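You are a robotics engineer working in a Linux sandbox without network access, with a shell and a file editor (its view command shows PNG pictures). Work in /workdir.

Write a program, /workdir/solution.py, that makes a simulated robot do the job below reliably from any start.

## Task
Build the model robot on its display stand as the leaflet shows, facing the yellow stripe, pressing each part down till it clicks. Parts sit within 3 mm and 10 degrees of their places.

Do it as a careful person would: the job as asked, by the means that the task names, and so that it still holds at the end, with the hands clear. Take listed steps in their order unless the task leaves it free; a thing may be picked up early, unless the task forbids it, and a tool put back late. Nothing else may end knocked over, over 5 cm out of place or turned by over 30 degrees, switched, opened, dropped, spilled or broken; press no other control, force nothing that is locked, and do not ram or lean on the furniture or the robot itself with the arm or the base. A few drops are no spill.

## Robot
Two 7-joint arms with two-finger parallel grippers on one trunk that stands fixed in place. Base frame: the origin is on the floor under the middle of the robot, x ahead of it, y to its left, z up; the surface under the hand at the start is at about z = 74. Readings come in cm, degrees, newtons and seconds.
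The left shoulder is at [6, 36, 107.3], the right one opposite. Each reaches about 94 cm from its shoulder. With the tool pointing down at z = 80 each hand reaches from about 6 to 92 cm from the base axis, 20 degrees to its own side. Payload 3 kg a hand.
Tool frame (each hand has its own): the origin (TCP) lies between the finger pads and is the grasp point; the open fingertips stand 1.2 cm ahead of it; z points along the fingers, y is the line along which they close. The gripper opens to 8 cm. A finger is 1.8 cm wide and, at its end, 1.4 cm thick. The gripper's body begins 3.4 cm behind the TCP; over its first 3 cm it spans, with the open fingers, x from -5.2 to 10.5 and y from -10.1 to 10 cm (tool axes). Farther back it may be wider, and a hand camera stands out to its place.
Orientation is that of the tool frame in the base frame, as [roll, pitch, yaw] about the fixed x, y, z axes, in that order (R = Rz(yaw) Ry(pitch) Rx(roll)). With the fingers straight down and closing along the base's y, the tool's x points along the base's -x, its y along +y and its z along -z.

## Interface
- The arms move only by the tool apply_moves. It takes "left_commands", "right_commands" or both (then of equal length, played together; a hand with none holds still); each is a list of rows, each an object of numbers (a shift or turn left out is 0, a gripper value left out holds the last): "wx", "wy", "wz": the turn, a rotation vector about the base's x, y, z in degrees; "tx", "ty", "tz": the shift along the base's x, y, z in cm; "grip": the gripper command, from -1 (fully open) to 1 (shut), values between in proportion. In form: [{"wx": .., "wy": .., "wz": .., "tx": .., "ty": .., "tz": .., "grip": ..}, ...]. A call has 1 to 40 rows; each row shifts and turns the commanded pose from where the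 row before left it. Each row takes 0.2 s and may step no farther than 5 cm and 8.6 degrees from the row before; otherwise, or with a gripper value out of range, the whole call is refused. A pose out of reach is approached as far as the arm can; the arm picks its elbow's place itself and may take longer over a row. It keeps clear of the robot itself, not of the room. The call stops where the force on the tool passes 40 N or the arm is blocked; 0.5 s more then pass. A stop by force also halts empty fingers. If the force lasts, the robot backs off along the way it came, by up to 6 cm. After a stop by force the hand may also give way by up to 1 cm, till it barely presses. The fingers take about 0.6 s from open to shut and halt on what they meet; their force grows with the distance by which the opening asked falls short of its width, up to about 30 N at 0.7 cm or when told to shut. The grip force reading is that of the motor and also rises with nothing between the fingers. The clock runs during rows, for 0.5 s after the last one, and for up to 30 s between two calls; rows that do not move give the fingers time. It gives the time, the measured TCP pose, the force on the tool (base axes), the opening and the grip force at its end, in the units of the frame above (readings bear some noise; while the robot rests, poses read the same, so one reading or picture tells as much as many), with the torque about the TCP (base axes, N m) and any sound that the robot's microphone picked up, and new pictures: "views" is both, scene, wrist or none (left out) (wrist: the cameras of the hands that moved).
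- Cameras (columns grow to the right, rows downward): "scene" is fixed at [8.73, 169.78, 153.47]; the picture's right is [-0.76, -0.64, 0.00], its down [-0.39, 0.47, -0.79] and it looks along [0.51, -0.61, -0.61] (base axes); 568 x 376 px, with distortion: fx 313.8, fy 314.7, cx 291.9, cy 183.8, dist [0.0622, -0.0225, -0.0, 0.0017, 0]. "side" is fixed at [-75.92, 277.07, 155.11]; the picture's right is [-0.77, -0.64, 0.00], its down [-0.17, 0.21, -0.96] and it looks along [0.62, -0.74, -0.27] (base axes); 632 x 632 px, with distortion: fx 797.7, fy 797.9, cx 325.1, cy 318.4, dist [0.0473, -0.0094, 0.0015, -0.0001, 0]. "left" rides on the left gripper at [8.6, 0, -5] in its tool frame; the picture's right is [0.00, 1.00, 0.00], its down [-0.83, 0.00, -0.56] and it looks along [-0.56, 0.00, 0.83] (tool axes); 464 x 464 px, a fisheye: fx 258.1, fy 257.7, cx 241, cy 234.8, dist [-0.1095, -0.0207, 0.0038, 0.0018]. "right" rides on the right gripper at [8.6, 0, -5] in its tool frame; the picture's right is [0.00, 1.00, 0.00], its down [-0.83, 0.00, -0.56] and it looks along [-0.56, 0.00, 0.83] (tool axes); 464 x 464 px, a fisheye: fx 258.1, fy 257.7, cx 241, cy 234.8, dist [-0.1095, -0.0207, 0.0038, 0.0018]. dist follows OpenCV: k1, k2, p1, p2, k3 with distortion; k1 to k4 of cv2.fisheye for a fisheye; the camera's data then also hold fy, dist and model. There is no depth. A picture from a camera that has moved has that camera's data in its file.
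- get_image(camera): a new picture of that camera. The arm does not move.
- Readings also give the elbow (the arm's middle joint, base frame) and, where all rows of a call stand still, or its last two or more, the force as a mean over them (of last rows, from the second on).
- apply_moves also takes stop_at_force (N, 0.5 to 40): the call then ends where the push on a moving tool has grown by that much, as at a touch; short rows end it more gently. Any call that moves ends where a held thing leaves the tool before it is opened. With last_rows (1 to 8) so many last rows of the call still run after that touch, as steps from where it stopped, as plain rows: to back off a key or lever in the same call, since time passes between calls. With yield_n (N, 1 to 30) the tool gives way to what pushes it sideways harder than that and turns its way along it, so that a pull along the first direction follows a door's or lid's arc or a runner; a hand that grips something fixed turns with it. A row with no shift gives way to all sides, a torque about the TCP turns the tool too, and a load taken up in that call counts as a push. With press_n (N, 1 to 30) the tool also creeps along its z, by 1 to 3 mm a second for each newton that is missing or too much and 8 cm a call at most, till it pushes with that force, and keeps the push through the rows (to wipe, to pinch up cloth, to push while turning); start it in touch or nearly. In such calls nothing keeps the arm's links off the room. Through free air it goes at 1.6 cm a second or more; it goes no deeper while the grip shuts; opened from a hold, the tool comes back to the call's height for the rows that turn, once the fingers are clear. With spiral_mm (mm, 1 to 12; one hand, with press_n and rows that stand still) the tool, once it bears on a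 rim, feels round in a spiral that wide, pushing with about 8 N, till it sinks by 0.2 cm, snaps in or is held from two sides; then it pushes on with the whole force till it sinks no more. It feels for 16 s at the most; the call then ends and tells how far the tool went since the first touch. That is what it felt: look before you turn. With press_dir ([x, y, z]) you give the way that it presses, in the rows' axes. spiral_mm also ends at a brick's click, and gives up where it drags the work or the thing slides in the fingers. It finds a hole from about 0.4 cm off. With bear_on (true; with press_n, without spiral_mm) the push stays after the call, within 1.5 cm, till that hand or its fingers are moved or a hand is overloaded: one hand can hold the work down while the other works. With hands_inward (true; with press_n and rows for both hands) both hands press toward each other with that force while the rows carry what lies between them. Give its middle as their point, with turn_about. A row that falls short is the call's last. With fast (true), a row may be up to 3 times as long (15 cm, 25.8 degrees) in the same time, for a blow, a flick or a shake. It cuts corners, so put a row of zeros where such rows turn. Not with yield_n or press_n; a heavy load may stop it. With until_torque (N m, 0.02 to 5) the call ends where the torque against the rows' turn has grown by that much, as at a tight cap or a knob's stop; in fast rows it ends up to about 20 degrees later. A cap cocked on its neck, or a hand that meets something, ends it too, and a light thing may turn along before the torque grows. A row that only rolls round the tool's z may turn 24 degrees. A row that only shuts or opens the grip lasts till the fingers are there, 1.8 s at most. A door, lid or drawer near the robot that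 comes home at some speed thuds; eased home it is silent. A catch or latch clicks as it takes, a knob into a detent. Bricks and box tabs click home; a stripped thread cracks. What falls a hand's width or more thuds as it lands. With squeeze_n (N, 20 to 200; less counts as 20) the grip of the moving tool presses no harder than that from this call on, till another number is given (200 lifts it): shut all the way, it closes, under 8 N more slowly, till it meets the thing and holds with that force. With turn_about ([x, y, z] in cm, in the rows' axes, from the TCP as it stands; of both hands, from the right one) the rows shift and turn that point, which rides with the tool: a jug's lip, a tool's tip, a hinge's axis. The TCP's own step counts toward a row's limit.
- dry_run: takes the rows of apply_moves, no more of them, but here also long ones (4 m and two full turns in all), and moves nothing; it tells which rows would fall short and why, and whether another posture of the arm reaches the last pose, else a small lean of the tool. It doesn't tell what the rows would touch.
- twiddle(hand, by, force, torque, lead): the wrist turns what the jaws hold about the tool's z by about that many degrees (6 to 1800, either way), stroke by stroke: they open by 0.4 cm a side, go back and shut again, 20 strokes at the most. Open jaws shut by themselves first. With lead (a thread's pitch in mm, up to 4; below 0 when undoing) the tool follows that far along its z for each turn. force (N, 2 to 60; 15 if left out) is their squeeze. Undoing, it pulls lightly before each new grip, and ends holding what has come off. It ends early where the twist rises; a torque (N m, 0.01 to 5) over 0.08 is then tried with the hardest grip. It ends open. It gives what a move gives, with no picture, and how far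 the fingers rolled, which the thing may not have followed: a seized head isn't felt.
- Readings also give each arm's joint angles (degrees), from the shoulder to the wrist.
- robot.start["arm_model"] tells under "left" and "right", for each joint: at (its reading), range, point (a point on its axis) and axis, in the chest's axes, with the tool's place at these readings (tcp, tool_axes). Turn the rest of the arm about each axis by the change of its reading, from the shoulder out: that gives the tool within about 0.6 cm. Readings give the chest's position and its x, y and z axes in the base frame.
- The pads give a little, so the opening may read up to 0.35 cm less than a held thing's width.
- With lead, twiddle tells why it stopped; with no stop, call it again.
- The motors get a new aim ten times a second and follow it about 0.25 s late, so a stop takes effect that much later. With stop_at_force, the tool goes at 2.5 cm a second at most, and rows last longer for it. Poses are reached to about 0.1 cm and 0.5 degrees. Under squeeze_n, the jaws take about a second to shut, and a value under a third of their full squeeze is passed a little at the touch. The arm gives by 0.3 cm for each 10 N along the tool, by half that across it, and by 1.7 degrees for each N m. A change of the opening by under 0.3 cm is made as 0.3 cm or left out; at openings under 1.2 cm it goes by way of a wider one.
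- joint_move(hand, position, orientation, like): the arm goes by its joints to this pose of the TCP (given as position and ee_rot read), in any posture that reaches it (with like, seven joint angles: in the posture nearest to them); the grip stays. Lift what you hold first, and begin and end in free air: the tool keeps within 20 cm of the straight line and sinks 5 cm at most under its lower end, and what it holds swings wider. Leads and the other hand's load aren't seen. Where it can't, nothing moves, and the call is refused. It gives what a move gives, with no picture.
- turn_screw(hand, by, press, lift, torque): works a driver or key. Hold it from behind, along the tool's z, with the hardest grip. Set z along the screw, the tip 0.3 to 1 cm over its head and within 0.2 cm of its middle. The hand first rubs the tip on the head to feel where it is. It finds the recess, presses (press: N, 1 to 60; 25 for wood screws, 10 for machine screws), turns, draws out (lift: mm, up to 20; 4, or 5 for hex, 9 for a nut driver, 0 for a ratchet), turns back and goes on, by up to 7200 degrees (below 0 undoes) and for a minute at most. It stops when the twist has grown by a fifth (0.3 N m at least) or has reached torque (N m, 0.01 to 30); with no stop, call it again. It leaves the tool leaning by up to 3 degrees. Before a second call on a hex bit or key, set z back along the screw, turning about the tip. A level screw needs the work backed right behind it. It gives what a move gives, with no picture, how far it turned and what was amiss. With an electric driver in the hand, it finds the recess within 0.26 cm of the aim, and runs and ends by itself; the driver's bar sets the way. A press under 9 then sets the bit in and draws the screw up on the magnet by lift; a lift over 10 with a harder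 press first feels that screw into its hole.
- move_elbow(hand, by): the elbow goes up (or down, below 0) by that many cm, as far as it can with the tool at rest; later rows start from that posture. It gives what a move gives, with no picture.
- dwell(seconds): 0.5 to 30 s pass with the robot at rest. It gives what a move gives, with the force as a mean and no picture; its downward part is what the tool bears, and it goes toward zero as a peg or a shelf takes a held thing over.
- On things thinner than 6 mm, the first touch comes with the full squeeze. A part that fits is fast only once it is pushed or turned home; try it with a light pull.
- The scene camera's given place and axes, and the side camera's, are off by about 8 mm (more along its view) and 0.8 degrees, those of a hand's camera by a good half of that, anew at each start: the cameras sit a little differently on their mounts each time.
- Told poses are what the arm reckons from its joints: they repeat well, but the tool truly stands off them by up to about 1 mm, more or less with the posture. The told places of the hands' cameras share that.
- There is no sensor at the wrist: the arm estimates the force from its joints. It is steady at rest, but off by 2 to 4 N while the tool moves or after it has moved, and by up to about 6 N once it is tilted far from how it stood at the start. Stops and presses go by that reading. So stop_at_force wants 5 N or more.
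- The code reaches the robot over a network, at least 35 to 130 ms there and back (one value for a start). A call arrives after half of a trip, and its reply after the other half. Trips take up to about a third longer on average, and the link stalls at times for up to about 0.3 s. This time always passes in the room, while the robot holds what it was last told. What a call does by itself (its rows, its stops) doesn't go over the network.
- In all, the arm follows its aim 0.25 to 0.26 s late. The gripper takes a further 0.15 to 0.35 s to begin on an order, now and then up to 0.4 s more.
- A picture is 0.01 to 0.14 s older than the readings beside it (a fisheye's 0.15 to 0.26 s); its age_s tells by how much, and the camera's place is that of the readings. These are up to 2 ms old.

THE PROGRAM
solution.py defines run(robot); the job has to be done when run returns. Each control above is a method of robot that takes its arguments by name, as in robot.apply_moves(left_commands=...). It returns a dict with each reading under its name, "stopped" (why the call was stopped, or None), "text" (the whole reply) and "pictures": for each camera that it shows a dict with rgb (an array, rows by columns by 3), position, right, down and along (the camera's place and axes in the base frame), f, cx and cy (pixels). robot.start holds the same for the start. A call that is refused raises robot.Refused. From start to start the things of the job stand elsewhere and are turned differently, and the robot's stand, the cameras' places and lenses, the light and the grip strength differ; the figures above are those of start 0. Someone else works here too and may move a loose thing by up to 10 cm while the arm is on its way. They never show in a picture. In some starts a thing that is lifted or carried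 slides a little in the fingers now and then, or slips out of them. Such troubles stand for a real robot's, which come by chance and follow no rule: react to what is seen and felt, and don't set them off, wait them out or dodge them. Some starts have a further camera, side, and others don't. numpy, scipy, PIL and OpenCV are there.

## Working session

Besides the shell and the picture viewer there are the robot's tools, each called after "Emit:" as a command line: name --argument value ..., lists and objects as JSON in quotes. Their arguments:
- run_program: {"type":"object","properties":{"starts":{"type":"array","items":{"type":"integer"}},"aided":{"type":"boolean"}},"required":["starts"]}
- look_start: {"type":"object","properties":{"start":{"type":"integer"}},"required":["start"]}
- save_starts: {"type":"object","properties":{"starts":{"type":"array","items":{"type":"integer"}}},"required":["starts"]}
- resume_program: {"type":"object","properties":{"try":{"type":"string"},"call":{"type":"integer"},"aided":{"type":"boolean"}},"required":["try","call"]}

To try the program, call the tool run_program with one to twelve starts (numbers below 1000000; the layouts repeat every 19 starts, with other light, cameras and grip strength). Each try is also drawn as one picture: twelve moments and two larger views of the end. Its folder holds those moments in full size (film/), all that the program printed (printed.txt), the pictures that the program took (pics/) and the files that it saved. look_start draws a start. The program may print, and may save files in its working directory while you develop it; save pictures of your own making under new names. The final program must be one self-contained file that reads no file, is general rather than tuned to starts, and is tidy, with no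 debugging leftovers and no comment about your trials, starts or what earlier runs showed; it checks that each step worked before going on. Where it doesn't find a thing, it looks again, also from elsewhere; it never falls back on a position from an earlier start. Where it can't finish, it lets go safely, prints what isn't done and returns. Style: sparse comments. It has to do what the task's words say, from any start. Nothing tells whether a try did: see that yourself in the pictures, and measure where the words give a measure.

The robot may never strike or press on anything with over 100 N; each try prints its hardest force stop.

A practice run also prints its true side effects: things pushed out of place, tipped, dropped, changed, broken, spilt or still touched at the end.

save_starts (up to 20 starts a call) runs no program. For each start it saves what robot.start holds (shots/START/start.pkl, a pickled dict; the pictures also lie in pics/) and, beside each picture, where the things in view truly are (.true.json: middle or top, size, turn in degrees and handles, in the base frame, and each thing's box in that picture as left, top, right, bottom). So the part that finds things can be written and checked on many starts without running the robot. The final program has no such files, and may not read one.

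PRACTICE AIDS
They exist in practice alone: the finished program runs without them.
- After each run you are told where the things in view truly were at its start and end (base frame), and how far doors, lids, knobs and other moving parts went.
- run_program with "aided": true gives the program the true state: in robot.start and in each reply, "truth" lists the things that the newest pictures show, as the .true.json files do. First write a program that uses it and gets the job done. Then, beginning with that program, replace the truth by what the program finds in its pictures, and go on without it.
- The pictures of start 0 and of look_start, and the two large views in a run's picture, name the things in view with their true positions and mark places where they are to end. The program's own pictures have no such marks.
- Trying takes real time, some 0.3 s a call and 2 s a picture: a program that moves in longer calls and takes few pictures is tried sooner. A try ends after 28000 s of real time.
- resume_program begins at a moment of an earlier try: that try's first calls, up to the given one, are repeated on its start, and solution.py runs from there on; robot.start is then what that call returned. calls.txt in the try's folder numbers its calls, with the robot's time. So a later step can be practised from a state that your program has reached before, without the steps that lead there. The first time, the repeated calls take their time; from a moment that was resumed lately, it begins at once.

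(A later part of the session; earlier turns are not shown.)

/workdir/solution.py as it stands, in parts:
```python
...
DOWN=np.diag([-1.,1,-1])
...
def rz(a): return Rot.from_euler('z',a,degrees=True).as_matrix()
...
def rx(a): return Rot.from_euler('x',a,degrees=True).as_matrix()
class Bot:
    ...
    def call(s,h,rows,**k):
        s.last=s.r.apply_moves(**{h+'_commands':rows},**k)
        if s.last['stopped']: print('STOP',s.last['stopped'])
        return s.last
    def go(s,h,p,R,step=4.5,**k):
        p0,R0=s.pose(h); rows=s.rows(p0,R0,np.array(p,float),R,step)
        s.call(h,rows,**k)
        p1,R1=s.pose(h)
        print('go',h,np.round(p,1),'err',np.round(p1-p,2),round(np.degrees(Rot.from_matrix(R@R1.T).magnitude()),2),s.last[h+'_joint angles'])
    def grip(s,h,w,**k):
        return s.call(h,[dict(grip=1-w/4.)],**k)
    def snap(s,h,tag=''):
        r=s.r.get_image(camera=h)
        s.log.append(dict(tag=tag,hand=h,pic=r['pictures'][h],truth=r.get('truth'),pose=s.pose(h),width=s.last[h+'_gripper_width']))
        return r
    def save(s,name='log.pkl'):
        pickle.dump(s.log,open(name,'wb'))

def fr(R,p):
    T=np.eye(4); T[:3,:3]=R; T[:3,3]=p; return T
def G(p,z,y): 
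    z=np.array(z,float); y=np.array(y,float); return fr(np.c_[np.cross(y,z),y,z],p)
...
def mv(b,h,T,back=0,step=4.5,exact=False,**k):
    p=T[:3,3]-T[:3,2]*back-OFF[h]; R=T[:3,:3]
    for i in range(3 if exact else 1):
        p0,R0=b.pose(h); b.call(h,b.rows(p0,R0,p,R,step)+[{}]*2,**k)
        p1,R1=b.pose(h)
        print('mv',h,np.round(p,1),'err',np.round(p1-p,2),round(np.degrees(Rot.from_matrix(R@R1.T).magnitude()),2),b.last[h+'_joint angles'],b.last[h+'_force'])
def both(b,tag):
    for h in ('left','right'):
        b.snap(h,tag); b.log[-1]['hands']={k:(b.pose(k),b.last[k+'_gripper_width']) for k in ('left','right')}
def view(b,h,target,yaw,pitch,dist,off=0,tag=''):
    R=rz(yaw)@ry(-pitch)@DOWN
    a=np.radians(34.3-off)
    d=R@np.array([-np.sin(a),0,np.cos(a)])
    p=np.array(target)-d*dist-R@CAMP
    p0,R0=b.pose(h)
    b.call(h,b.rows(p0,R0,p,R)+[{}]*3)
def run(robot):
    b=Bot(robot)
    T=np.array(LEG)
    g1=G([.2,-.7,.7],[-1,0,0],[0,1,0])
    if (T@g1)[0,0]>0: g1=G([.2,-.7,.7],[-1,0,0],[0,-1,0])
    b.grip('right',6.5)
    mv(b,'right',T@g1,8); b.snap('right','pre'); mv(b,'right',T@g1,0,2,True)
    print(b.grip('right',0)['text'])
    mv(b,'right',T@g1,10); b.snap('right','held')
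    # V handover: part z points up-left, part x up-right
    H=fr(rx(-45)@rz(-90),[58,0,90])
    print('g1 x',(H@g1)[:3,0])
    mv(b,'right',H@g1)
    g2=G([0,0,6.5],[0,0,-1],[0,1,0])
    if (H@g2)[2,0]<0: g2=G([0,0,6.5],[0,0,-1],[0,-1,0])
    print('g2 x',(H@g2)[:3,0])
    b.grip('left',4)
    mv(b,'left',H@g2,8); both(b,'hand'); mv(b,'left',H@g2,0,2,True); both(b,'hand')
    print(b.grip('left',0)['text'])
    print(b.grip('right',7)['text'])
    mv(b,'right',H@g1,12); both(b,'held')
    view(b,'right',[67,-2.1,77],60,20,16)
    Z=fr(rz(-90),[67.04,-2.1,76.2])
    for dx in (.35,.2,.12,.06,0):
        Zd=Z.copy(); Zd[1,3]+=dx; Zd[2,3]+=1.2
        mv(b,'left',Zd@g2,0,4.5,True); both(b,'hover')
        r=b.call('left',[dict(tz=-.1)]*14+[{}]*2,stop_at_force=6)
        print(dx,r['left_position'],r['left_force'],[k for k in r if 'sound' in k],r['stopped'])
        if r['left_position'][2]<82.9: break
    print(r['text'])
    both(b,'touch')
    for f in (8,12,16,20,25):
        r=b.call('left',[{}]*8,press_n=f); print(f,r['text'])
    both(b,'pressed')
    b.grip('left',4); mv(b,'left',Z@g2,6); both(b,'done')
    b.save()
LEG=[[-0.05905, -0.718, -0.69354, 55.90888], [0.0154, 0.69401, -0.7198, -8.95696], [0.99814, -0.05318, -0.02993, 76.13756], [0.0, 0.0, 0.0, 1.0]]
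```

```bash
cd /workdir && python3 - <<'E'
s=open('solution.py').read()
i=s.index('def run(robot):')
s=s[:i]+'''def run(robot):
    b=Bot(robot)
    g1=G([.2,-.7,.7],[-1,0,0],[0,1,0])
    if (np.array(LEG)@g1)[0,0]>0: g1=G([.2,-.7,.7],[-1,0,0],[0,-1,0])
    H=fr(rx(-45)@rz(-90),[58,0,90])
    g2=G([0,0,6.5],[0,0,-1],[0,1,0])
    print('g2 x',(H@g2)[:3,0])
    mv(b,'left',H@g2,8); mv(b,'left',H@g2,0,2,True); both(b,'hand')
    b.grip('left',0)
    b.grip('right',7)
    mv(b,'right',H@g1,12); both(b,'held')
    view(b,'right',[67,-2.1,77],60,20,22)
    Z=fr(rz(-90),[67.04,-2.1,76.2])
    mv(b,'left',Z@g2,6)
    for dx in (.35,.25,.18,.12,.06,0):
        Zd=Z.copy(); Zd[1,3]+=dx; Zd[2,3]+=1.2
        mv(b,'left',Zd@g2,0,4.5,True); both(b,'hover')
        r=b.call('left',[dict(tz=-.1)]*14+[{}]*2,stop_at_force=6)
        print(dx,r['left_position'],r['left_force'],[k for k in r if 'sound' in k],r['stopped'])
        if r['left_position'][2]<82.9: break
    print(r['text'])
    both(b,'touch')
    for f in (8,12,16,20,25):
        r=b.call('left',[{}]*8,press_n=f); print(f,r['text'])
    both(b,'pressed')
    r=b.call('left',[dict(tz=.05)]*10+[{}]*2,stop_at_force=6); print('pull',r['text'])
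    b.grip('left',4); mv(b,'left',Z@g2,6); both(b,'done')
    b.save()
'''+s[s.index('LEG=[['):]
open('solution.py','w').write(s)
E
cat runs/006_start9/printed.txt | head -40 | cut -c1-250
```

```text
mv right [55.4 -9.9 84.3] err [0.03 0.01 0.  ] 0.08 [15.2, 22.7, 12.3, 126.9, -14.6, 29.1, -6.8] [0.1, -1.4, 1.3]
mv right [ 55.9 -10.   76.4] err [-0.   -0.07 -0.01] 0.21 [18.1, 34.0, 8.1, 123.6, -19.0, 21.1, -3.5] [-1.0, -1.5, 0.9]
mv right [ 55.9 -10.   76.4] err [ 0.01  0.06 -0.  ] 0.36 [18.0, 34.1, 8.2, 123.4, -19.1, 21.1, -3.9] [-1.4, -1.5, 0.9]
mv right [ 55.9 -10.   76.4] err [0.01 0.06 0.01] 0.17 [18.1, 34.1, 8.1, 123.4, -19.0, 21.1, -3.5] [-1.2, -1.8, 1.1]
t: 9.1
left_position: [55.52, 28.6, 105.58]
left_ee_rot: [179.9, 0.0, 179.8]
left_force: [2.2, -2.1, 0.0]
left_mean force: [2.16, -1.99, 0.06]
left_wrist_torque: [0.3, 0.29, -0.01]
left_gripper_width: 8.02
left_finger_force: 0.0
left_joint angles: [5.7, -7.0, 2.7, 129.1, 0.3, 58.0, 8.1]
left_elbow: [10.3, 35.2, 139.7]
right_position: [55.84, -9.95, 76.35]
right_ee_rot: [-177.0, 1.6, -134.0]
right_force: [-1.0, -2.0, 0.6]
right_mean force: [-1.19, -1.79, 0.91]
right_wrist_torque: [0.24, -0.08, -0.13]
right_gripper_width: 4.86
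right_finger_force: 27.8
right_joint angles: [18.1, 34.1, 8.1, 123.5, -19.0, 21.1, -3.5]
right_elbow: [28.89, -27.28, 128.89]
right joints allow a turn about the tool's z of: [180.0, -230.0]
chest position: [-0.02, -0.01, 107.29]
chest axes: [[1.0, 0.0, 0.0], [0.0, 1.0, 0.0], [0.0, 0.0, 1.0]]
mv right [55.3 -9.8 86.3] err [-0.01 -0.05  0.05] 0.2 [14.4, 19.9, 13.3, 127.6, -13.4, 30.9, -7.7] [-1.2, -1.1, -0.2]
g1 x [0.         0.70710678 0.70710678]
mv right [57.3  0.3 90.6] err [0.02 0.07 0.01] 0.3 [9.0, 24.3, 22.5, 119.0, 65.7, 33.0, 62.2] [-1.0, -1.0, 0.0]
g2 x [ 2.22044605e-16 -7.07106781e-01  7.07106781e-01]
mv left [ 57.9  10.1 100.2] err [-0.06  0.08 -0.07] 0.28 [9.9, 7.5, 8.0, 125.8, 60.4, 49.3, 65.3] [3.7, -0.6, 0.4]
mv left [57.9  4.4 94.5] err [-0.03 -0.04 -0.01] 0.0 [13.6, 16.5, 11.5, 122.4, 65.7, 41.3, 62.3] [3.3, -1.3, -0.8]
mv left [57.9  4.4 94.5] err [-0.03 -0.03  0.01] 0.1 [13.6, 16.5, 11.5, 122.4, 65.7, 41.3, 62.3] [3.2, -1.3, -0.8]
mv left [57.9  4.4 94.5] err [0.03 0.04 0.  ] 0.0 [13.5, 16.5, 11.4, 122.3, 65.7, 41.4, 62.3] [3.0, -1.4, -0.5]
t: 25.6
left_position: [57.93, 4.48, 94.52]
left_ee_rot: [-179.7, -45.0, -90.9]
left_force: [0.7, -0.8, -0.5]
left_mean force: [1.65, -0.92, -0.46]
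left_wrist_torque: [-0.01, -0.13, -0.26]
```

Emit:
resume_program --try "006_start9" --call 11 --aided true

```text
start 9: the program ran to its end; ended at 72 s after 45 calls; force stops 0; side effects: none; picture: runs/007_start9/film.png
truly, at the start (base frame, cm): red trimmed leg middle [53.1, 15.3, 76.4], turned 1.0 degrees; green trimmed leg middle [53.7, -12.2, 76.3], turned -134.0 degrees; robot waist middle [54.2, 25.5, 76.0], turned 179.0 degrees; robot chest middle [63.5, 26.0, 77.3], turned 96.0 degrees; robot backpack middle [54.9, 38.9, 75.8], turned -12.0 degrees; red trimmed arm middle [48.8, 6.2, 76.1], turned 177.0 degrees; red shoulder guard middle [51.9, 30.7, 75.6], turned 41.0 degrees; green trimmed arm middle [62.1, -44.6, 75.9], turned -122.0 degrees; green shoulder guard middle [70.1, -15.2, 75.6], turned -82.0 degrees; robot head middle [52.7, -39.0, 76.4], turned 4.0 degrees; yellow beacon middle [57.1, -23.8, 75.5], turned -49.0 degrees; robot shield middle [70.7, -26.3, 75.9], turned 137.0 degrees; robot mallet middle [63.0, -22.5, 75.6], turned -34.0 degrees; robot leaflet middle [87.9, -23.0, 87.3], turned -90.0 degrees; blue craft board middle [63.5, 0.0, 76.2], turned -90.0 degrees; display stand middle [67.0, 0.0, 75.8], turned -90.0 degrees
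truly, at the end (base frame, cm): red trimmed leg middle [53.1, 15.3, 76.4], turned 1.0 degrees; green trimmed leg middle [66.4, -2.3, 80.0], turned -90.0 degrees; robot waist middle [54.2, 25.5, 76.0], turned 179.0 degrees; robot chest middle [63.5, 26.0, 77.3], turned 96.0 degrees; robot backpack middle [54.9, 38.9, 75.8], turned -12.0 degrees; red trimmed arm middle [48.8, 6.2, 76.1], turned 177.0 degrees; red shoulder guard middle [51.9, 30.7, 75.6], turned 41.0 degrees; green trimmed arm middle [62.1, -44.6, 75.9], turned -122.0 degrees; green shoulder guard middle [70.1, -15.2, 75.6], turned -83.0 degrees; robot head middle [52.7, -39.0, 76.4], turned 4.0 degrees; robot shield middle [70.7, -26.4, 75.9], turned 137.0 degrees; robot mallet middle [63.0, -22.5, 75.6], turned -34.0 degrees; display stand middle [67.0, 0.0, 75.8], turned -90.0 degrees; blue craft board middle [63.5, 0.0, 76.2], turned -90.0 degrees; calculator plus button middle [79.1, 11.0, 75.6], slid to -0.0 (shut 0.0, open 0.2); shop receipt middle [85.0, 1.5, 74.1], its own corners [[78.8, 4.1, 74.0], [79.2, -1.9, 74.0], [91.2, -1.1, 74.0], [90.8, 4.9, 74.1]], 100% lying open
truly, parts that move: right pencil drawer slides from 0 (shut) to 300 (open) mm: 0 at the start, 0 to 0 on the way, 0 at the end; calculator plus button slides from 0 (shut) to 2 (open) mm: -0 at the start, -0 to -0 on the way, -0 at the end
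19.9]
right_force: [-0.7, -0.5, 0.7]
right_mean force: [-0.75, -0.51, 0.62]
right_wrist_torque: [0.13, -0.14, 0.05]
right_gripper_width: 7.03
right_finger_force: 0.0
right_joint angles: [1.4, 26.4, 23.1, 121.3, 7.5, 18.8, -45.9]
right_elbow: [26.69, -32.3, 132.2]
left joints allow a turn about the tool's z of: [180.0, -80.0]
chest position: [-0.07, 0.0, 107.29]
chest axes: [[1.0, 0.0, 0.0005], [0.0, 1.0, -0.0001], [-0.0005, 0.0001, 1.0]]
25 t: 68.2
left_position: [67.09, -2.2, 82.72]
left_ee_rot: [179.7, 0.0, 90.1]
left_force: [-4.5, 5.9, 26.0]
left_mean force: [-4.02, 5.11, 24.3]
left_wrist_torque: [0.27, 0.49, 0.17]
left_gripper_width: 1.94
left_finger_force: 27.4
left_joint angles: [7.4, 53.6, 32.4, 82.2, -32.6, 53.5, -41.1]
left_elbow: [34.71, 27.79, 120.5]
right_position: [63.0, -9.14, 88.2]
right_ee_rot: [-180.0, 19.9, -119.9]
right_force: [-0.7, -0.5, 0.7]
right_mean force: [-0.75, -0.53, 0.64]
right_wrist_torque: [0.13, -0.15, 0.05]
right_gripper_width: 7.03
right_finger_force: 0.0
right_joint angles: [1.4, 26.4, 23.1, 121.3, 7.5, 18.8, -45.9]
right_elbow: [26.69, -32.3, 132.2]
left joints allow a turn about the tool's z of: [180.0, -90.0]
chest position: [-0.08, 0.02, 107.31]
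chest axes: [[1.0, 0.0, 0.0007], [0.0, 1.0, -0.0001], [-0.0007, 0.0001, 1.0]]
heard: snap
STOP stopped in row 2 (left hand): the force on the tool changed by as much as was asked; the commanded pose now lies on the row's line, as far along as the tool got
pull t: 69.3
left_position: [67.07, -2.19, 82.73]
left_ee_rot: [179.5, 0.1, 90.1]
left_force: [4.9, -0.9, 1.5]
left_wrist_torque: [0.08, 0.33, 0.16]
left_gripper_width: 1.94
left_finger_force: 28.0
left_joint angles: [7.4, 53.2, 32.3, 82.7, -32.5, 53.0, -41.1]
left_elbow: [34.69, 27.78, 120.6]
right_position: [63.07, -9.16, 88.13]
right_ee_rot: [-180.0, 19.9, -119.9]
right_force: [-0.9, -1.2, 0.5]
right_wrist_torque: [0.24, -0.12, -0.07]
right_gripper_width: 7.03
right_finger_force: 0.1
right_joint angles: [1.4, 26.4, 23.1, 121.3, 7.5, 18.8, -45.9]
right_elbow: [26.69, -32.3, 132.2]
left joints allow a turn about the tool's z of: [180.0, -50.0]
chest position: [0.01, -0.03, 107.31]
chest axes: [[1.0, 0.0, 0.0], [0.0, 1.0, 0.0001], [0.0, -0.0001, 1.0]]
stopped in row 2 (left hand): the force on the tool changed by as much as was asked; the commanded pose now lies on the row's line, as far along as the tool got
mv left [67.  -2.2 88.6] err [-0.11  0.49 -1.21] 2.79 [7.7, 49.1, 33.0, 81.6, -30.5, 60.3, -41.4] [6.2, -0.1, -20.0]
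```

```bash
cd /workdir && grep -E "^(mv|[0-9.]+ |pull|left_pos|left_ee|left_force|left_mean|heard|STOP|stopped|left_wrist|pressed|the )" runs/007_start9/printed.txt | cut -c1-220
```

```text
mv left [ 57.9  10.1 100.2] err [-0.05 -0.    0.01] 0.26 [16.8, 7.5, 0.8, 125.5, 61.0, 50.1, -114.7] [3.5, -0.1, 0.8]
mv left [57.9  4.4 94.5] err [-0.04  0.   -0.04] 0.21 [19.8, 16.3, 4.7, 122.1, 67.2, 43.0, -118.4] [3.1, -1.3, -0.4]
mv left [57.9  4.4 94.5] err [-0.04  0.   -0.03] 0.21 [19.8, 16.3, 4.7, 122.1, 67.2, 43.0, -118.4] [3.0, -1.2, -0.3]
mv left [57.9  4.4 94.5] err [0.09 0.02 0.06] 0.5 [19.7, 16.2, 4.8, 122.2, 68.0, 42.6, -118.9] [2.9, -1.5, -0.3]
mv right [57.3 -8.2 99.1] err [-0.02 -0.01  0.02] 0.23 [2.5, 8.8, 18.4, 126.1, 60.6, 45.7, 65.7] [-1.2, -1.4, 0.4]
mv left [67.  -2.2 88.6] err [0.26 0.28 0.05] 0.62 [6.3, 47.7, 33.7, 83.1, -28.3, 57.7, -43.5] [1.6, 5.2, 1.5]
mv left [67.  -1.9 83.8] err [-0.19 -0.24 -0.05] 0.62 [6.9, 52.3, 33.3, 83.0, -32.8, 54.8, -40.8] [1.2, -0.8, 0.5]
mv left [67.  -1.9 83.8] err [-0.07 -0.03 -0.  ] 0.37 [6.4, 52.3, 33.5, 83.0, -32.4, 54.9, -41.4] [0.9, -0.9, 0.3]
mv left [67.  -1.9 83.8] err [-0.01  0.02 -0.01] 0.17 [6.2, 52.2, 33.5, 83.4, -32.5, 54.1, -41.4] [0.5, -1.5, 0.7]
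STOP stopped in row 9 (left hand): the force on the tool changed by as much as was asked; the commanded pose now lies on the row's line, as far along as the tool got
0.35 [66.97, -1.88, 83.42] [2.3, -1.2, 0.3] [] stopped in row 9 (left hand): the force on the tool changed by as much as was asked; the commanded pose now lies on the row's line, as far along as the tool got
mv left [67.  -2.  83.8] err [ 0.01 -0.02 -0.02] 0.17 [6.4, 52.3, 33.4, 83.1, -32.4, 54.2, -41.4] [2.2, -1.2, 1.0]
mv left [67.  -2.  83.8] err [ 0.02  0.02 -0.03] 0.33 [6.6, 52.4, 33.3, 82.8, -32.3, 54.7, -41.1] [1.1, -0.8, 0.5]
mv left [67.  -2.  83.8] err [ 0.02  0.02 -0.03] 0.33 [6.6, 52.4, 33.3, 82.8, -32.3, 54.7, -41.1] [1.1, -0.9, 0.6]
STOP stopped in row 9 (left hand): the force on the tool changed by as much as was asked; the commanded pose now lies on the row's line, as far along as the tool got
0.25 [66.96, -2.02, 83.43] [1.5, -0.3, 1.0] [] stopped in row 9 (left hand): the force on the tool changed by as much as was asked; the commanded pose now lies on the row's line, as far along as the tool got
mv left [67.  -2.1 83.8] err [-0.05 -0.02 -0.03] 0.35 [6.4, 52.2, 33.4, 83.4, -32.4, 53.9, -41.4] [2.3, -1.4, -0.1]
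mv left [67.  -2.1 83.8] err [ 0.01  0.07 -0.06] 0.3 [6.6, 52.4, 33.3, 82.8, -32.3, 54.7, -41.6] [2.6, -0.5, -0.6]
mv left [67.  -2.1 83.8] err [ 0.01 -0.03  0.08] 0.22 [6.6, 52.3, 33.3, 82.9, -32.2, 54.4, -41.3] [0.6, -0.8, 0.4]
STOP stopped in row 15 (left hand): the force on the tool changed by as much as was asked; the commanded pose now lies on the row's line, as far along as the tool got
0.18 [67.03, -2.11, 82.87] [2.4, -1.5, 1.5] [] stopped in row 15 (left hand): the force on the tool changed by as much as was asked; the commanded pose now lies on the row's line, as far along as the tool got
left_position: [67.03, -2.11, 82.87]
left_ee_rot: [179.9, 0.1, 90.2]
left_force: [2.4, -1.5, 1.5]
left_wrist_torque: [0.19, 0.13, 0.09]
stopped in row 15 (left hand): the force on the tool changed by as much as was asked; the commanded pose now lies on the row's line, as far along as the tool got
8 t: 59.6
left_position: [67.09, -2.17, 82.84]
left_ee_rot: [179.9, 0.0, 90.1]
left_force: [0.9, -0.4, 8.0]
left_mean force: [0.79, -0.49, 7.33]
left_wrist_torque: [0.29, 0.24, 0.08]
12 t: 61.7
left_position: [67.1, -2.18, 82.84]
left_ee_rot: [179.8, 0.0, 90.1]
left_force: [0.6, -0.2, 11.5]
left_mean force: [0.56, -0.23, 11.47]
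left_wrist_torque: [0.31, 0.28, 0.08]
16 t: 63.9
left_position: [67.12, -2.19, 82.83]
left_ee_rot: [179.9, 0.0, 90.1]
left_force: [-0.7, 0.7, 14.9]
left_mean force: [-0.86, 0.86, 15.53]
left_wrist_torque: [0.36, 0.33, 0.08]
20 t: 66.0
left_position: [67.13, -2.21, 82.81]
left_ee_rot: [179.9, 0.0, 90.1]
left_force: [-1.8, 1.5, 19.8]
left_mean force: [-1.81, 1.59, 19.49]
left_wrist_torque: [0.38, 0.41, 0.09]
25 t: 68.2
left_position: [67.09, -2.2, 82.72]
left_ee_rot: [179.7, 0.0, 90.1]
left_force: [-4.5, 5.9, 26.0]
left_mean force: [-4.02, 5.11, 24.3]
left_wrist_torque: [0.27, 0.49, 0.17]
heard: snap
STOP stopped in row 2 (left hand): the force on the tool changed by as much as was asked; the commanded pose now lies on the row's line, as far along as the tool got
pull t: 69.3
left_position: [67.07, -2.19, 82.73]
left_ee_rot: [179.5, 0.1, 90.1]
left_force: [4.9, -0.9, 1.5]
left_wrist_torque: [0.08, 0.33, 0.16]
stopped in row 2 (left hand): the force on the tool changed by as much as was asked; the commanded pose now lies on the row's line, as far along as the tool got
mv left [67.  -2.2 88.6] err [-0.11  0.49 -1.21] 2.79 [7.7, 49.1, 33.0, 81.6, -30.5, 60.3, -41.4] [6.2, -0.1, -20.0]
```

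View /workdir/runs/007_start9/film.png

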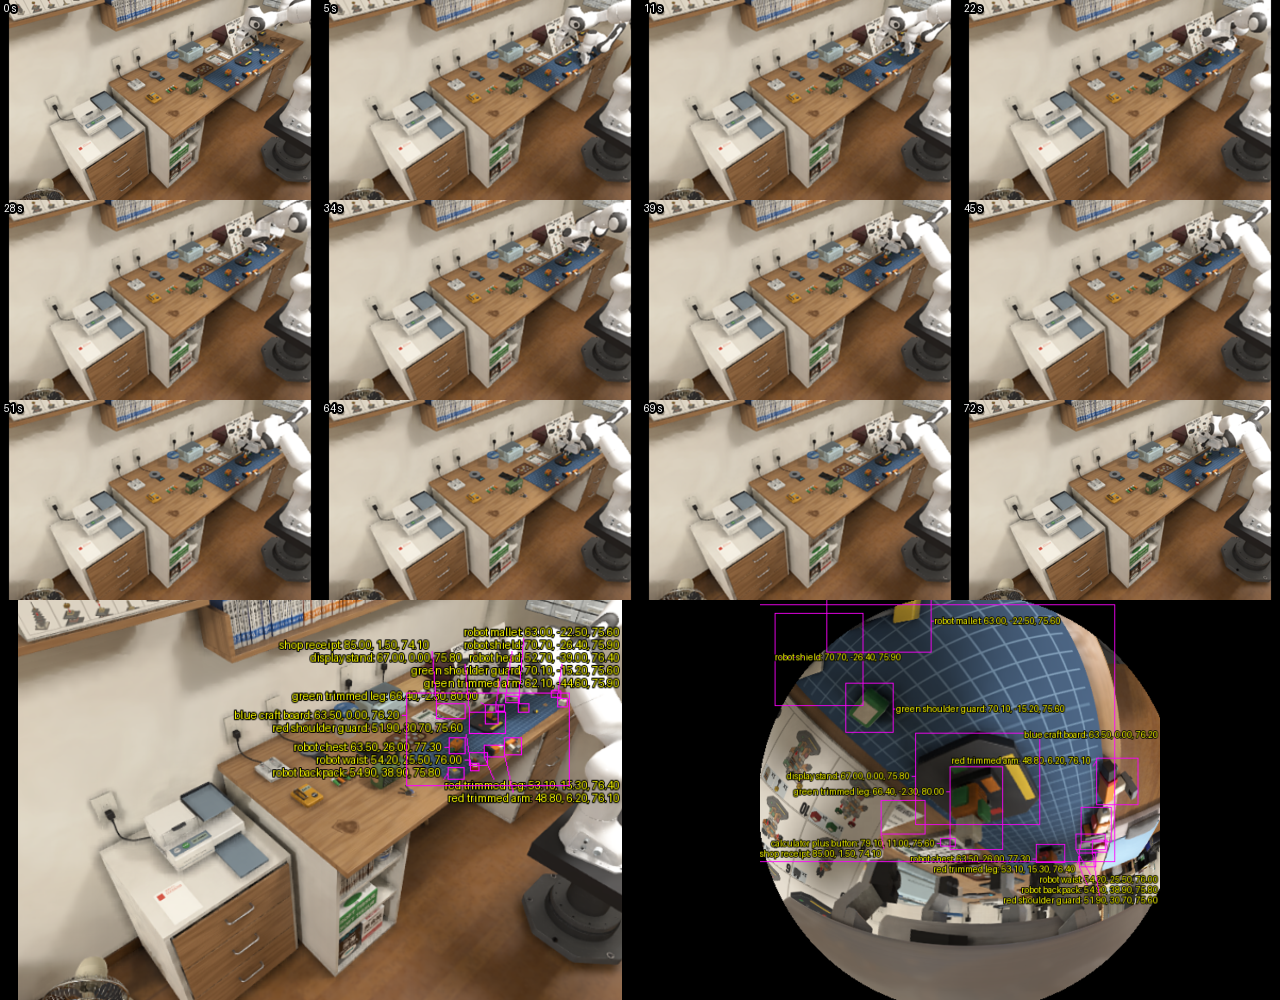

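```bash
cd /workdir
sed -n 10,30p runs/007_start9/calls.txt; python3 - <<'E'
s=open('/workdir/solution.py').read()
i=s.index('def run(robot):')
s=s[:i]+'''def run(robot):
    b=Bot(robot)
    g2=G([0,0,6.5],[0,0,-1],[0,1,0])
    b.go('right',[55,-35,100],DOWN)
    Z=fr(rz(-90),[67.18,-2.05,76.2])
    mv(b,'left',Z@g2,6)
    def show(r):
        print([l for l in r['text'].split('\\n') if not l.startswith(('right','chest','left_joint','left_elbow','left joints','left_wrist','left_force','left_finger'))],[k for k in r if not k.startswith(('right','chest','left'))])
    for dx,dy,yaw,tilt,sp in ((0,0,0,0,4),(.3,0,0,0,5),(0,-.3,0,0,5),(-.25,.25,0,0,5),(0,0,5,0,5),(0,0,9,0,5),(.15,0,0,4,5),(.5,0,0,0,7),(0,.2,0,0,4)):
        Zd=Z@fr(rz(yaw)@rx(tilt),[0,0,0]); Zd[:3,3]+=[dx,dy,1.0]
        mv(b,'left',Zd@g2,0,4.5)
        t=b.last['t']
        r=b.call('left',[{}]*3,press_n=12 if (dx,dy)!=(0,.2) else 30,spiral_mm=sp)
        print('TEST',dx,dy,yaw,tilt,sp,'time',r['t']-t); show(r)
        if (dx,dy)!=(0,.2): b.call('left',[dict(tz=.5)]*3+[{}]*2)
    r=b.call('left',[{}]*3); show(r)
    r=b.grip('left',3); show(r)
    mv(b,'left',Z@g2,6)
    b.snap('left','done')
    b.save()
'''+s[s.index('LEG=[['):]
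open('/workdir/solution.py','w').write(s)
E
```

```text
10 15.3 s apply_moves
11 16.5 s apply_moves
12 20.0 s apply_moves
13 22.0 s apply_moves
14 23.1 s apply_moves
15 24.3 s apply_moves
16 24.3 s get_image
17 24.4 s get_image
18 25.6 s apply_moves
19 26.8 s apply_moves
20 28.4 s apply_moves
21 28.4 s get_image
22 28.5 s get_image
23 33.6 s apply_moves
24 38.0 s apply_moves
25 39.4 s apply_moves
26 40.6 s apply_moves
27 41.7 s apply_moves
28 41.8 s get_image
29 41.8 s get_image
30 44.2 s apply_moves
```

Emit:
resume_program --try "007_start9" --call 22 --aided true

```text
start 9: the program ran to its end; ended at 165 s after 32 calls; force stops 0; side effects: none; picture: runs/008_start9/film.png
truly, at the start (base frame, cm): red trimmed leg middle [53.1, 15.3, 76.4], turned 1.0 degrees; green trimmed leg middle [53.7, -12.2, 76.3], turned -134.0 degrees; robot waist middle [54.2, 25.5, 76.0], turned 179.0 degrees; robot chest middle [63.5, 26.0, 77.3], turned 96.0 degrees; robot backpack middle [54.9, 38.9, 75.8], turned -12.0 degrees; red trimmed arm middle [48.8, 6.2, 76.1], turned 177.0 degrees; red shoulder guard middle [51.9, 30.7, 75.6], turned 41.0 degrees; green trimmed arm middle [62.1, -44.6, 75.9], turned -122.0 degrees; green shoulder guard middle [70.1, -15.2, 75.6], turned -82.0 degrees; robot head middle [52.7, -39.0, 76.4], turned 4.0 degrees; yellow beacon middle [57.1, -23.8, 75.5], turned -49.0 degrees; robot shield middle [70.7, -26.3, 75.9], turned 137.0 degrees; robot mallet middle [63.0, -22.5, 75.6], turned -34.0 degrees; robot leaflet middle [87.9, -23.0, 87.3], turned -90.0 degrees; blue craft board middle [63.5, 0.0, 76.2], turned -90.0 degrees; display stand middle [67.0, 0.0, 75.8], turned -90.0 degrees
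truly, at the end (base frame, cm): red trimmed leg middle [53.1, 15.3, 76.4], turned 1.0 degrees; green trimmed leg middle [65.8, -2.4, 80.0], turned -91.0 degrees; robot waist middle [54.2, 25.5, 76.0], turned 179.0 degrees; robot chest middle [63.5, 26.0, 77.3], turned 96.0 degrees; robot backpack middle [54.9, 38.9, 75.8], turned -12.0 degrees; red trimmed arm middle [48.7, 6.2, 76.1], turned 177.0 degrees; red shoulder guard middle [51.9, 30.7, 75.6], turned 41.0 degrees; green trimmed arm middle [62.1, -44.6, 75.9], turned -122.0 degrees; green shoulder guard middle [70.1, -15.2, 75.6], turned -83.0 degrees; robot head middle [52.7, -39.0, 76.4], turned 4.0 degrees; yellow beacon middle [57.1, -23.8, 75.6], turned -49.0 degrees; robot shield middle [70.7, -26.3, 75.9], turned 137.0 degrees; robot mallet middle [63.0, -22.5, 75.6], turned -34.0 degrees; display stand middle [66.5, -0.1, 75.8], turned -92.0 degrees; blue craft board middle [63.5, 0.0, 76.2], turned -90.0 degrees; calculator plus button middle [79.1, 11.0, 75.6], slid to -0.0 (shut 0.0, open 0.2)
truly, parts that move: calculator plus button slides from 0 (shut) to 2 (open) mm: -0 at the start, -0 to -0 on the way, -0 at the end; right pencil drawer slides from 0 (shut) to 300 (open) mm: 0 at the start, 0 to 0 on the way, 0 at the end
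'truth', 'pictures']
mv left [66.8 -2.2 83.6] err [-0.08 -0.03  0.04] 0.22 [38.5, 44.8, -7.1, 88.5, 4.1, 43.5, -59.6] [1.1, 0.1, -0.1]
STOP stopped in row 3 (left hand): it sank and bears again, or is held from two sides; the commanded pose is now the measured one
TEST 0.15 0 0 4 5 time 9.400000000000006
['t: 130.5', 'left_position: [67.1, -2.17, 82.44]', 'left_ee_rot: [179.1, -0.7, 91.4]', 'left_mean force: [2.41, 0.33, 8.64]', 'left_gripper_width: 1.98', 'the left tool went since the first touch: [0.09, 0.05, -0.23]', 'stopped in row 3 (left hand): it sank and bears again, or is held from two sides; the commanded pose is now the measured one'] ['stopped', 'text', 't', 'the left tool went since the first touch', 'stopped in row 3 (left hand)', 'truth', 'pictures']
mv left [67.6 -2.2 83.6] err [0.02 0.07 0.01] 0.32 [35.5, 47.7, -4.9, 82.1, 4.8, 50.6, -61.0] [1.3, -1.2, 1.5]
TEST 0.5 0 0 0 7 time 15.0
['t: 148.2', 'left_position: [66.06, -2.1, 82.44]', 'left_ee_rot: [179.2, -0.2, 87.9]', 'left_mean force: [1.22, -0.52, 7.68]', 'left_gripper_width: 1.98', 'the left tool went since the first touch: [-1.5, 0.19, -0.05]'] ['stopped', 'text', 't', 'the left tool went since the first touch', 'truth', 'pictures']
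mv left [67.1 -2.  83.6] err [ 0.01  0.05 -0.01] 0.51 [34.7, 46.4, -3.5, 84.5, 3.3, 48.9, -60.2] [1.6, 0.3, 0.8]
STOP stopped in row 3 (left hand): it sank and bears again, or is held from two sides; the commanded pose is now the measured one
TEST 0 0.2 0 0 4 time 8.800000000000011
['t: 159.8', 'left_position: [66.45, -2.25, 82.43]', 'left_ee_rot: [179.1, -0.1, 88.1]', 'left_mean force: [1.45, -1.08, 8.85]', 'left_gripper_width: 1.98', 'the left tool went since the first touch: [-0.63, -0.19, 0.0]', 'stopped in row 3 (left hand): it sank and bears again, or is held from two sides; the commanded pose is now the measured one'] ['stopped', 'text', 't', 'the left tool went since the first touch', 'stopped in row 3 (left hand)', 'truth', 'pictures']
['t: 161.7', 'left_position: [66.45, -2.26, 82.43]', 'left_ee_rot: [179.2, -0.1, 88.2]', 'left_mean force: [1.47, -1.38, 0.63]', 'left_gripper_width: 1.98'] ['stopped', 'text', 't', 'truth', 'pictures']
['t: 163.1', 'left_position: [66.45, -2.25, 82.43]', 'left_ee_rot: [179.2, -0.1, 88.2]', 'left_mean force: [1.31, -0.94, 0.11]', 'left_gripper_width: 2.96'] ['stopped', 'text', 't', 'truth', 'pictures']
mv left [67.1 -2.2 88.6] err [-0.03  0.01 -0.21] 0.24 [34.1, 42.2, -2.6, 84.1, 2.0, 53.5, -58.9] [1.7, -1.0, 0.3]
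```

```bash
cd /workdir && cut -c1-420 runs/008_start9/printed.txt | sed -e "s/\['stopped'.*//" -e "s/; the commanded pose.*//"
```

```text
go right [ 55 -35 100] err [-0.04 -0.06  0.04] 0.6 [-6.5, -4.6, 7.5, 135.0, 1.1, 49.9, -0.2]
mv left [67.1 -2.2 88.6] err [ 0.01 -0.05  0.01] 0.37 [42.3, 43.2, -13.3, 83.2, 11.2, 55.1, -63.8] [0.6, 0.3, 0.1]
mv left [67.1 -2.2 83.6] err [0.03 0.11 0.02] 0.36 [42.6, 47.6, -13.6, 83.7, 13.3, 50.2, -65.6] [1.2, -0.4, 1.0]
TEST 0 0 0 0 4 time 17.599999999999994
['t: 52.8', 'left_position: [66.69, -2.51, 82.74]', 'left_ee_rot: [179.9, 0.0, 88.0]', 'left_mean force: [1.85, -0.41, 8.31]', 'left_gripper_width: 1.94', 'the left tool went since the first touch: [-0.42, -0.35, -0.06]'] 
mv left [67.4 -2.2 83.6] err [-0.01 -0.03  0.05] 0.47 [40.9, 48.0, -11.6, 82.4, 11.6, 50.8, -64.6] [1.1, 0.1, 1.1]
STOP stopped in row 3 (left hand): it sank and bears again, or is held from two sides
TEST 0.3 0 0 0 5 time 10.200000000000003
['t: 65.7', 'left_position: [66.92, -2.02, 82.73]', 'left_ee_rot: [-179.5, 0.4, 89.6]', 'left_mean force: [1.35, -0.58, 7.92]', 'left_gripper_width: 1.94', 'the left tool went since the first touch: [-0.52, 0.22, -0.61]', 'stopped in row 3 (left hand): it sank and bears again, or is held from two sides
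mv left [67.1 -2.5 83.6] err [ 0.02 -0.03  0.05] 0.17 [40.5, 47.7, -10.7, 82.9, 10.4, 50.4, -63.3] [1.2, 0.2, 0.6]
STOP stopped in row 3 (left hand): it sank and bears again, or is held from two sides
TEST 0 -0.3 0 0 5 time 7.799999999999997
['t: 76.2', 'left_position: [66.8, -2.24, 82.53]', 'left_ee_rot: [-179.0, -0.6, 90.0]', 'left_mean force: [0.99, -0.54, 8.12]', 'left_gripper_width: 1.94', 'the left tool went since the first touch: [-0.33, 0.31, -0.74]', 'heard: snap', 'stopped in row 3 (left hand): it sank and bears again, or is held from two sides
mv left [66.8 -1.9 83.6] err [ 0.04  0.01 -0.03] 0.28 [39.7, 46.7, -9.8, 84.6, 9.7, 49.6, -63.4] [0.7, 0.4, 0.8]
TEST -0.25 0.25 0 0 5 time 14.0
['t: 93.7', 'left_position: [66.03, -2.26, 82.5]', 'left_ee_rot: [179.9, -0.6, 89.3]', 'left_mean force: [1.52, -1.1, 8.2]', 'left_gripper_width: 1.94', 'the left tool went since the first touch: [-0.96, -0.19, -0.03]'] 
mv left [67.1 -2.2 83.6] err [ 0.04 -0.    0.08] 0.25 [39.1, 47.1, -9.0, 83.6, 8.8, 50.0, -57.9] [0.7, -0.9, -0.7]
STOP stopped in row 3 (left hand): it sank and bears again, or is held from two sides
TEST 0 0 5 0 5 time 10.399999999999991
['t: 106.8', 'left_position: [66.88, -2.23, 82.51]', 'left_ee_rot: [-179.8, -0.4, 91.8]', 'left_mean force: [0.46, -1.57, 7.97]', 'left_gripper_width: 1.94', 'the left tool went since the first touch: [-0.28, 0.09, 0.02]', 'stopped in row 3 (left hand): it sank and bears again, or is held from two sides
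mv left [67.1 -2.2 83.6] err [0.01 0.05 0.05] 0.37 [38.6, 47.1, -8.4, 83.6, 8.2, 50.1, -53.8] [1.2, -1.2, -0.3]
STOP stopped in row 3 (left hand): it sank and bears again, or is held from two sides
TEST 0 0 9 0 5 time 8.700000000000003
['t: 118.2', 'left_position: [66.68, -2.04, 82.46]', 'left_ee_rot: [179.8, -0.1, 96.6]', 'left_mean force: [0.66, -1.62, 8.28]', 'left_gripper_width: 1.94', 'the left tool went since the first touch: [-0.44, 0.2, -0.01]', 'stopped in row 3 (left hand): it sank and bears again, or is held from two sides
mv left [66.8 -2.2 83.6] err [-0.08 -0.03  0.04] 0.22 [38.5, 44.8, -7.1, 88.5, 4.1, 43.5, -59.6] [1.1, 0.1, -0.1]
STOP stopped in row 3 (left hand): it sank and bears again, or is held from two sides
TEST 0.15 0 0 4 5 time 9.400000000000006
['t: 130.5', 'left_position: [67.1, -2.17, 82.44]', 'left_ee_rot: [179.1, -0.7, 91.4]', 'left_mean force: [2.41, 0.33, 8.64]', 'left_gripper_width: 1.98', 'the left tool went since the first touch: [0.09, 0.05, -0.23]', 'stopped in row 3 (left hand): it sank and bears again, or is held from two sides
mv left [67.6 -2.2 83.6] err [0.02 0.07 0.01] 0.32 [35.5, 47.7, -4.9, 82.1, 4.8, 50.6, -61.0] [1.3, -1.2, 1.5]
TEST 0.5 0 0 0 7 time 15.0
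['t: 148.2', 'left_position: [66.06, -2.1, 82.44]', 'left_ee_rot: [179.2, -0.2, 87.9]', 'left_mean force: [1.22, -0.52, 7.68]', 'left_gripper_width: 1.98', 'the left tool went since the first touch: [-1.5, 0.19, -0.05]'] 
mv left [67.1 -2.  83.6] err [ 0.01  0.05 -0.01] 0.51 [34.7, 46.4, -3.5, 84.5, 3.3, 48.9, -60.2] [1.6, 0.3, 0.8]
STOP stopped in row 3 (left hand): it sank and bears again, or is held from two sides
TEST 0 0.2 0 0 4 time 8.800000000000011
['t: 159.8', 'left_position: [66.45, -2.25, 82.43]', 'left_ee_rot: [179.1, -0.1, 88.1]', 'left_mean force: [1.45, -1.08, 8.85]', 'left_gripper_width: 1.98', 'the left tool went since the first touch: [-0.63, -0.19, 0.0]', 'stopped in row 3 (left hand): it sank and bears again, or is held from two sides
['t: 161.7', 'left_position: [66.45, -2.26, 82.43]', 'left_ee_rot: [179.2, -0.1, 88.2]', 'left_mean force: [1.47, -1.38, 0.63]', 'left_gripper_width: 1.98'] 
['t: 163.1', 'left_position: [66.45, -2.25, 82.43]', 'left_ee_rot: [179.2, -0.1, 88.2]', 'left_mean force: [1.31, -0.94, 0.11]', 'left_gripper_width: 2.96'] 
mv left [67.1 -2.2 88.6] err [-0.03  0.01 -0.21] 0.24 [34.1, 42.2, -2.6, 84.1, 2.0, 53.5, -58.9] [1.7, -1.0, 0.3]
```

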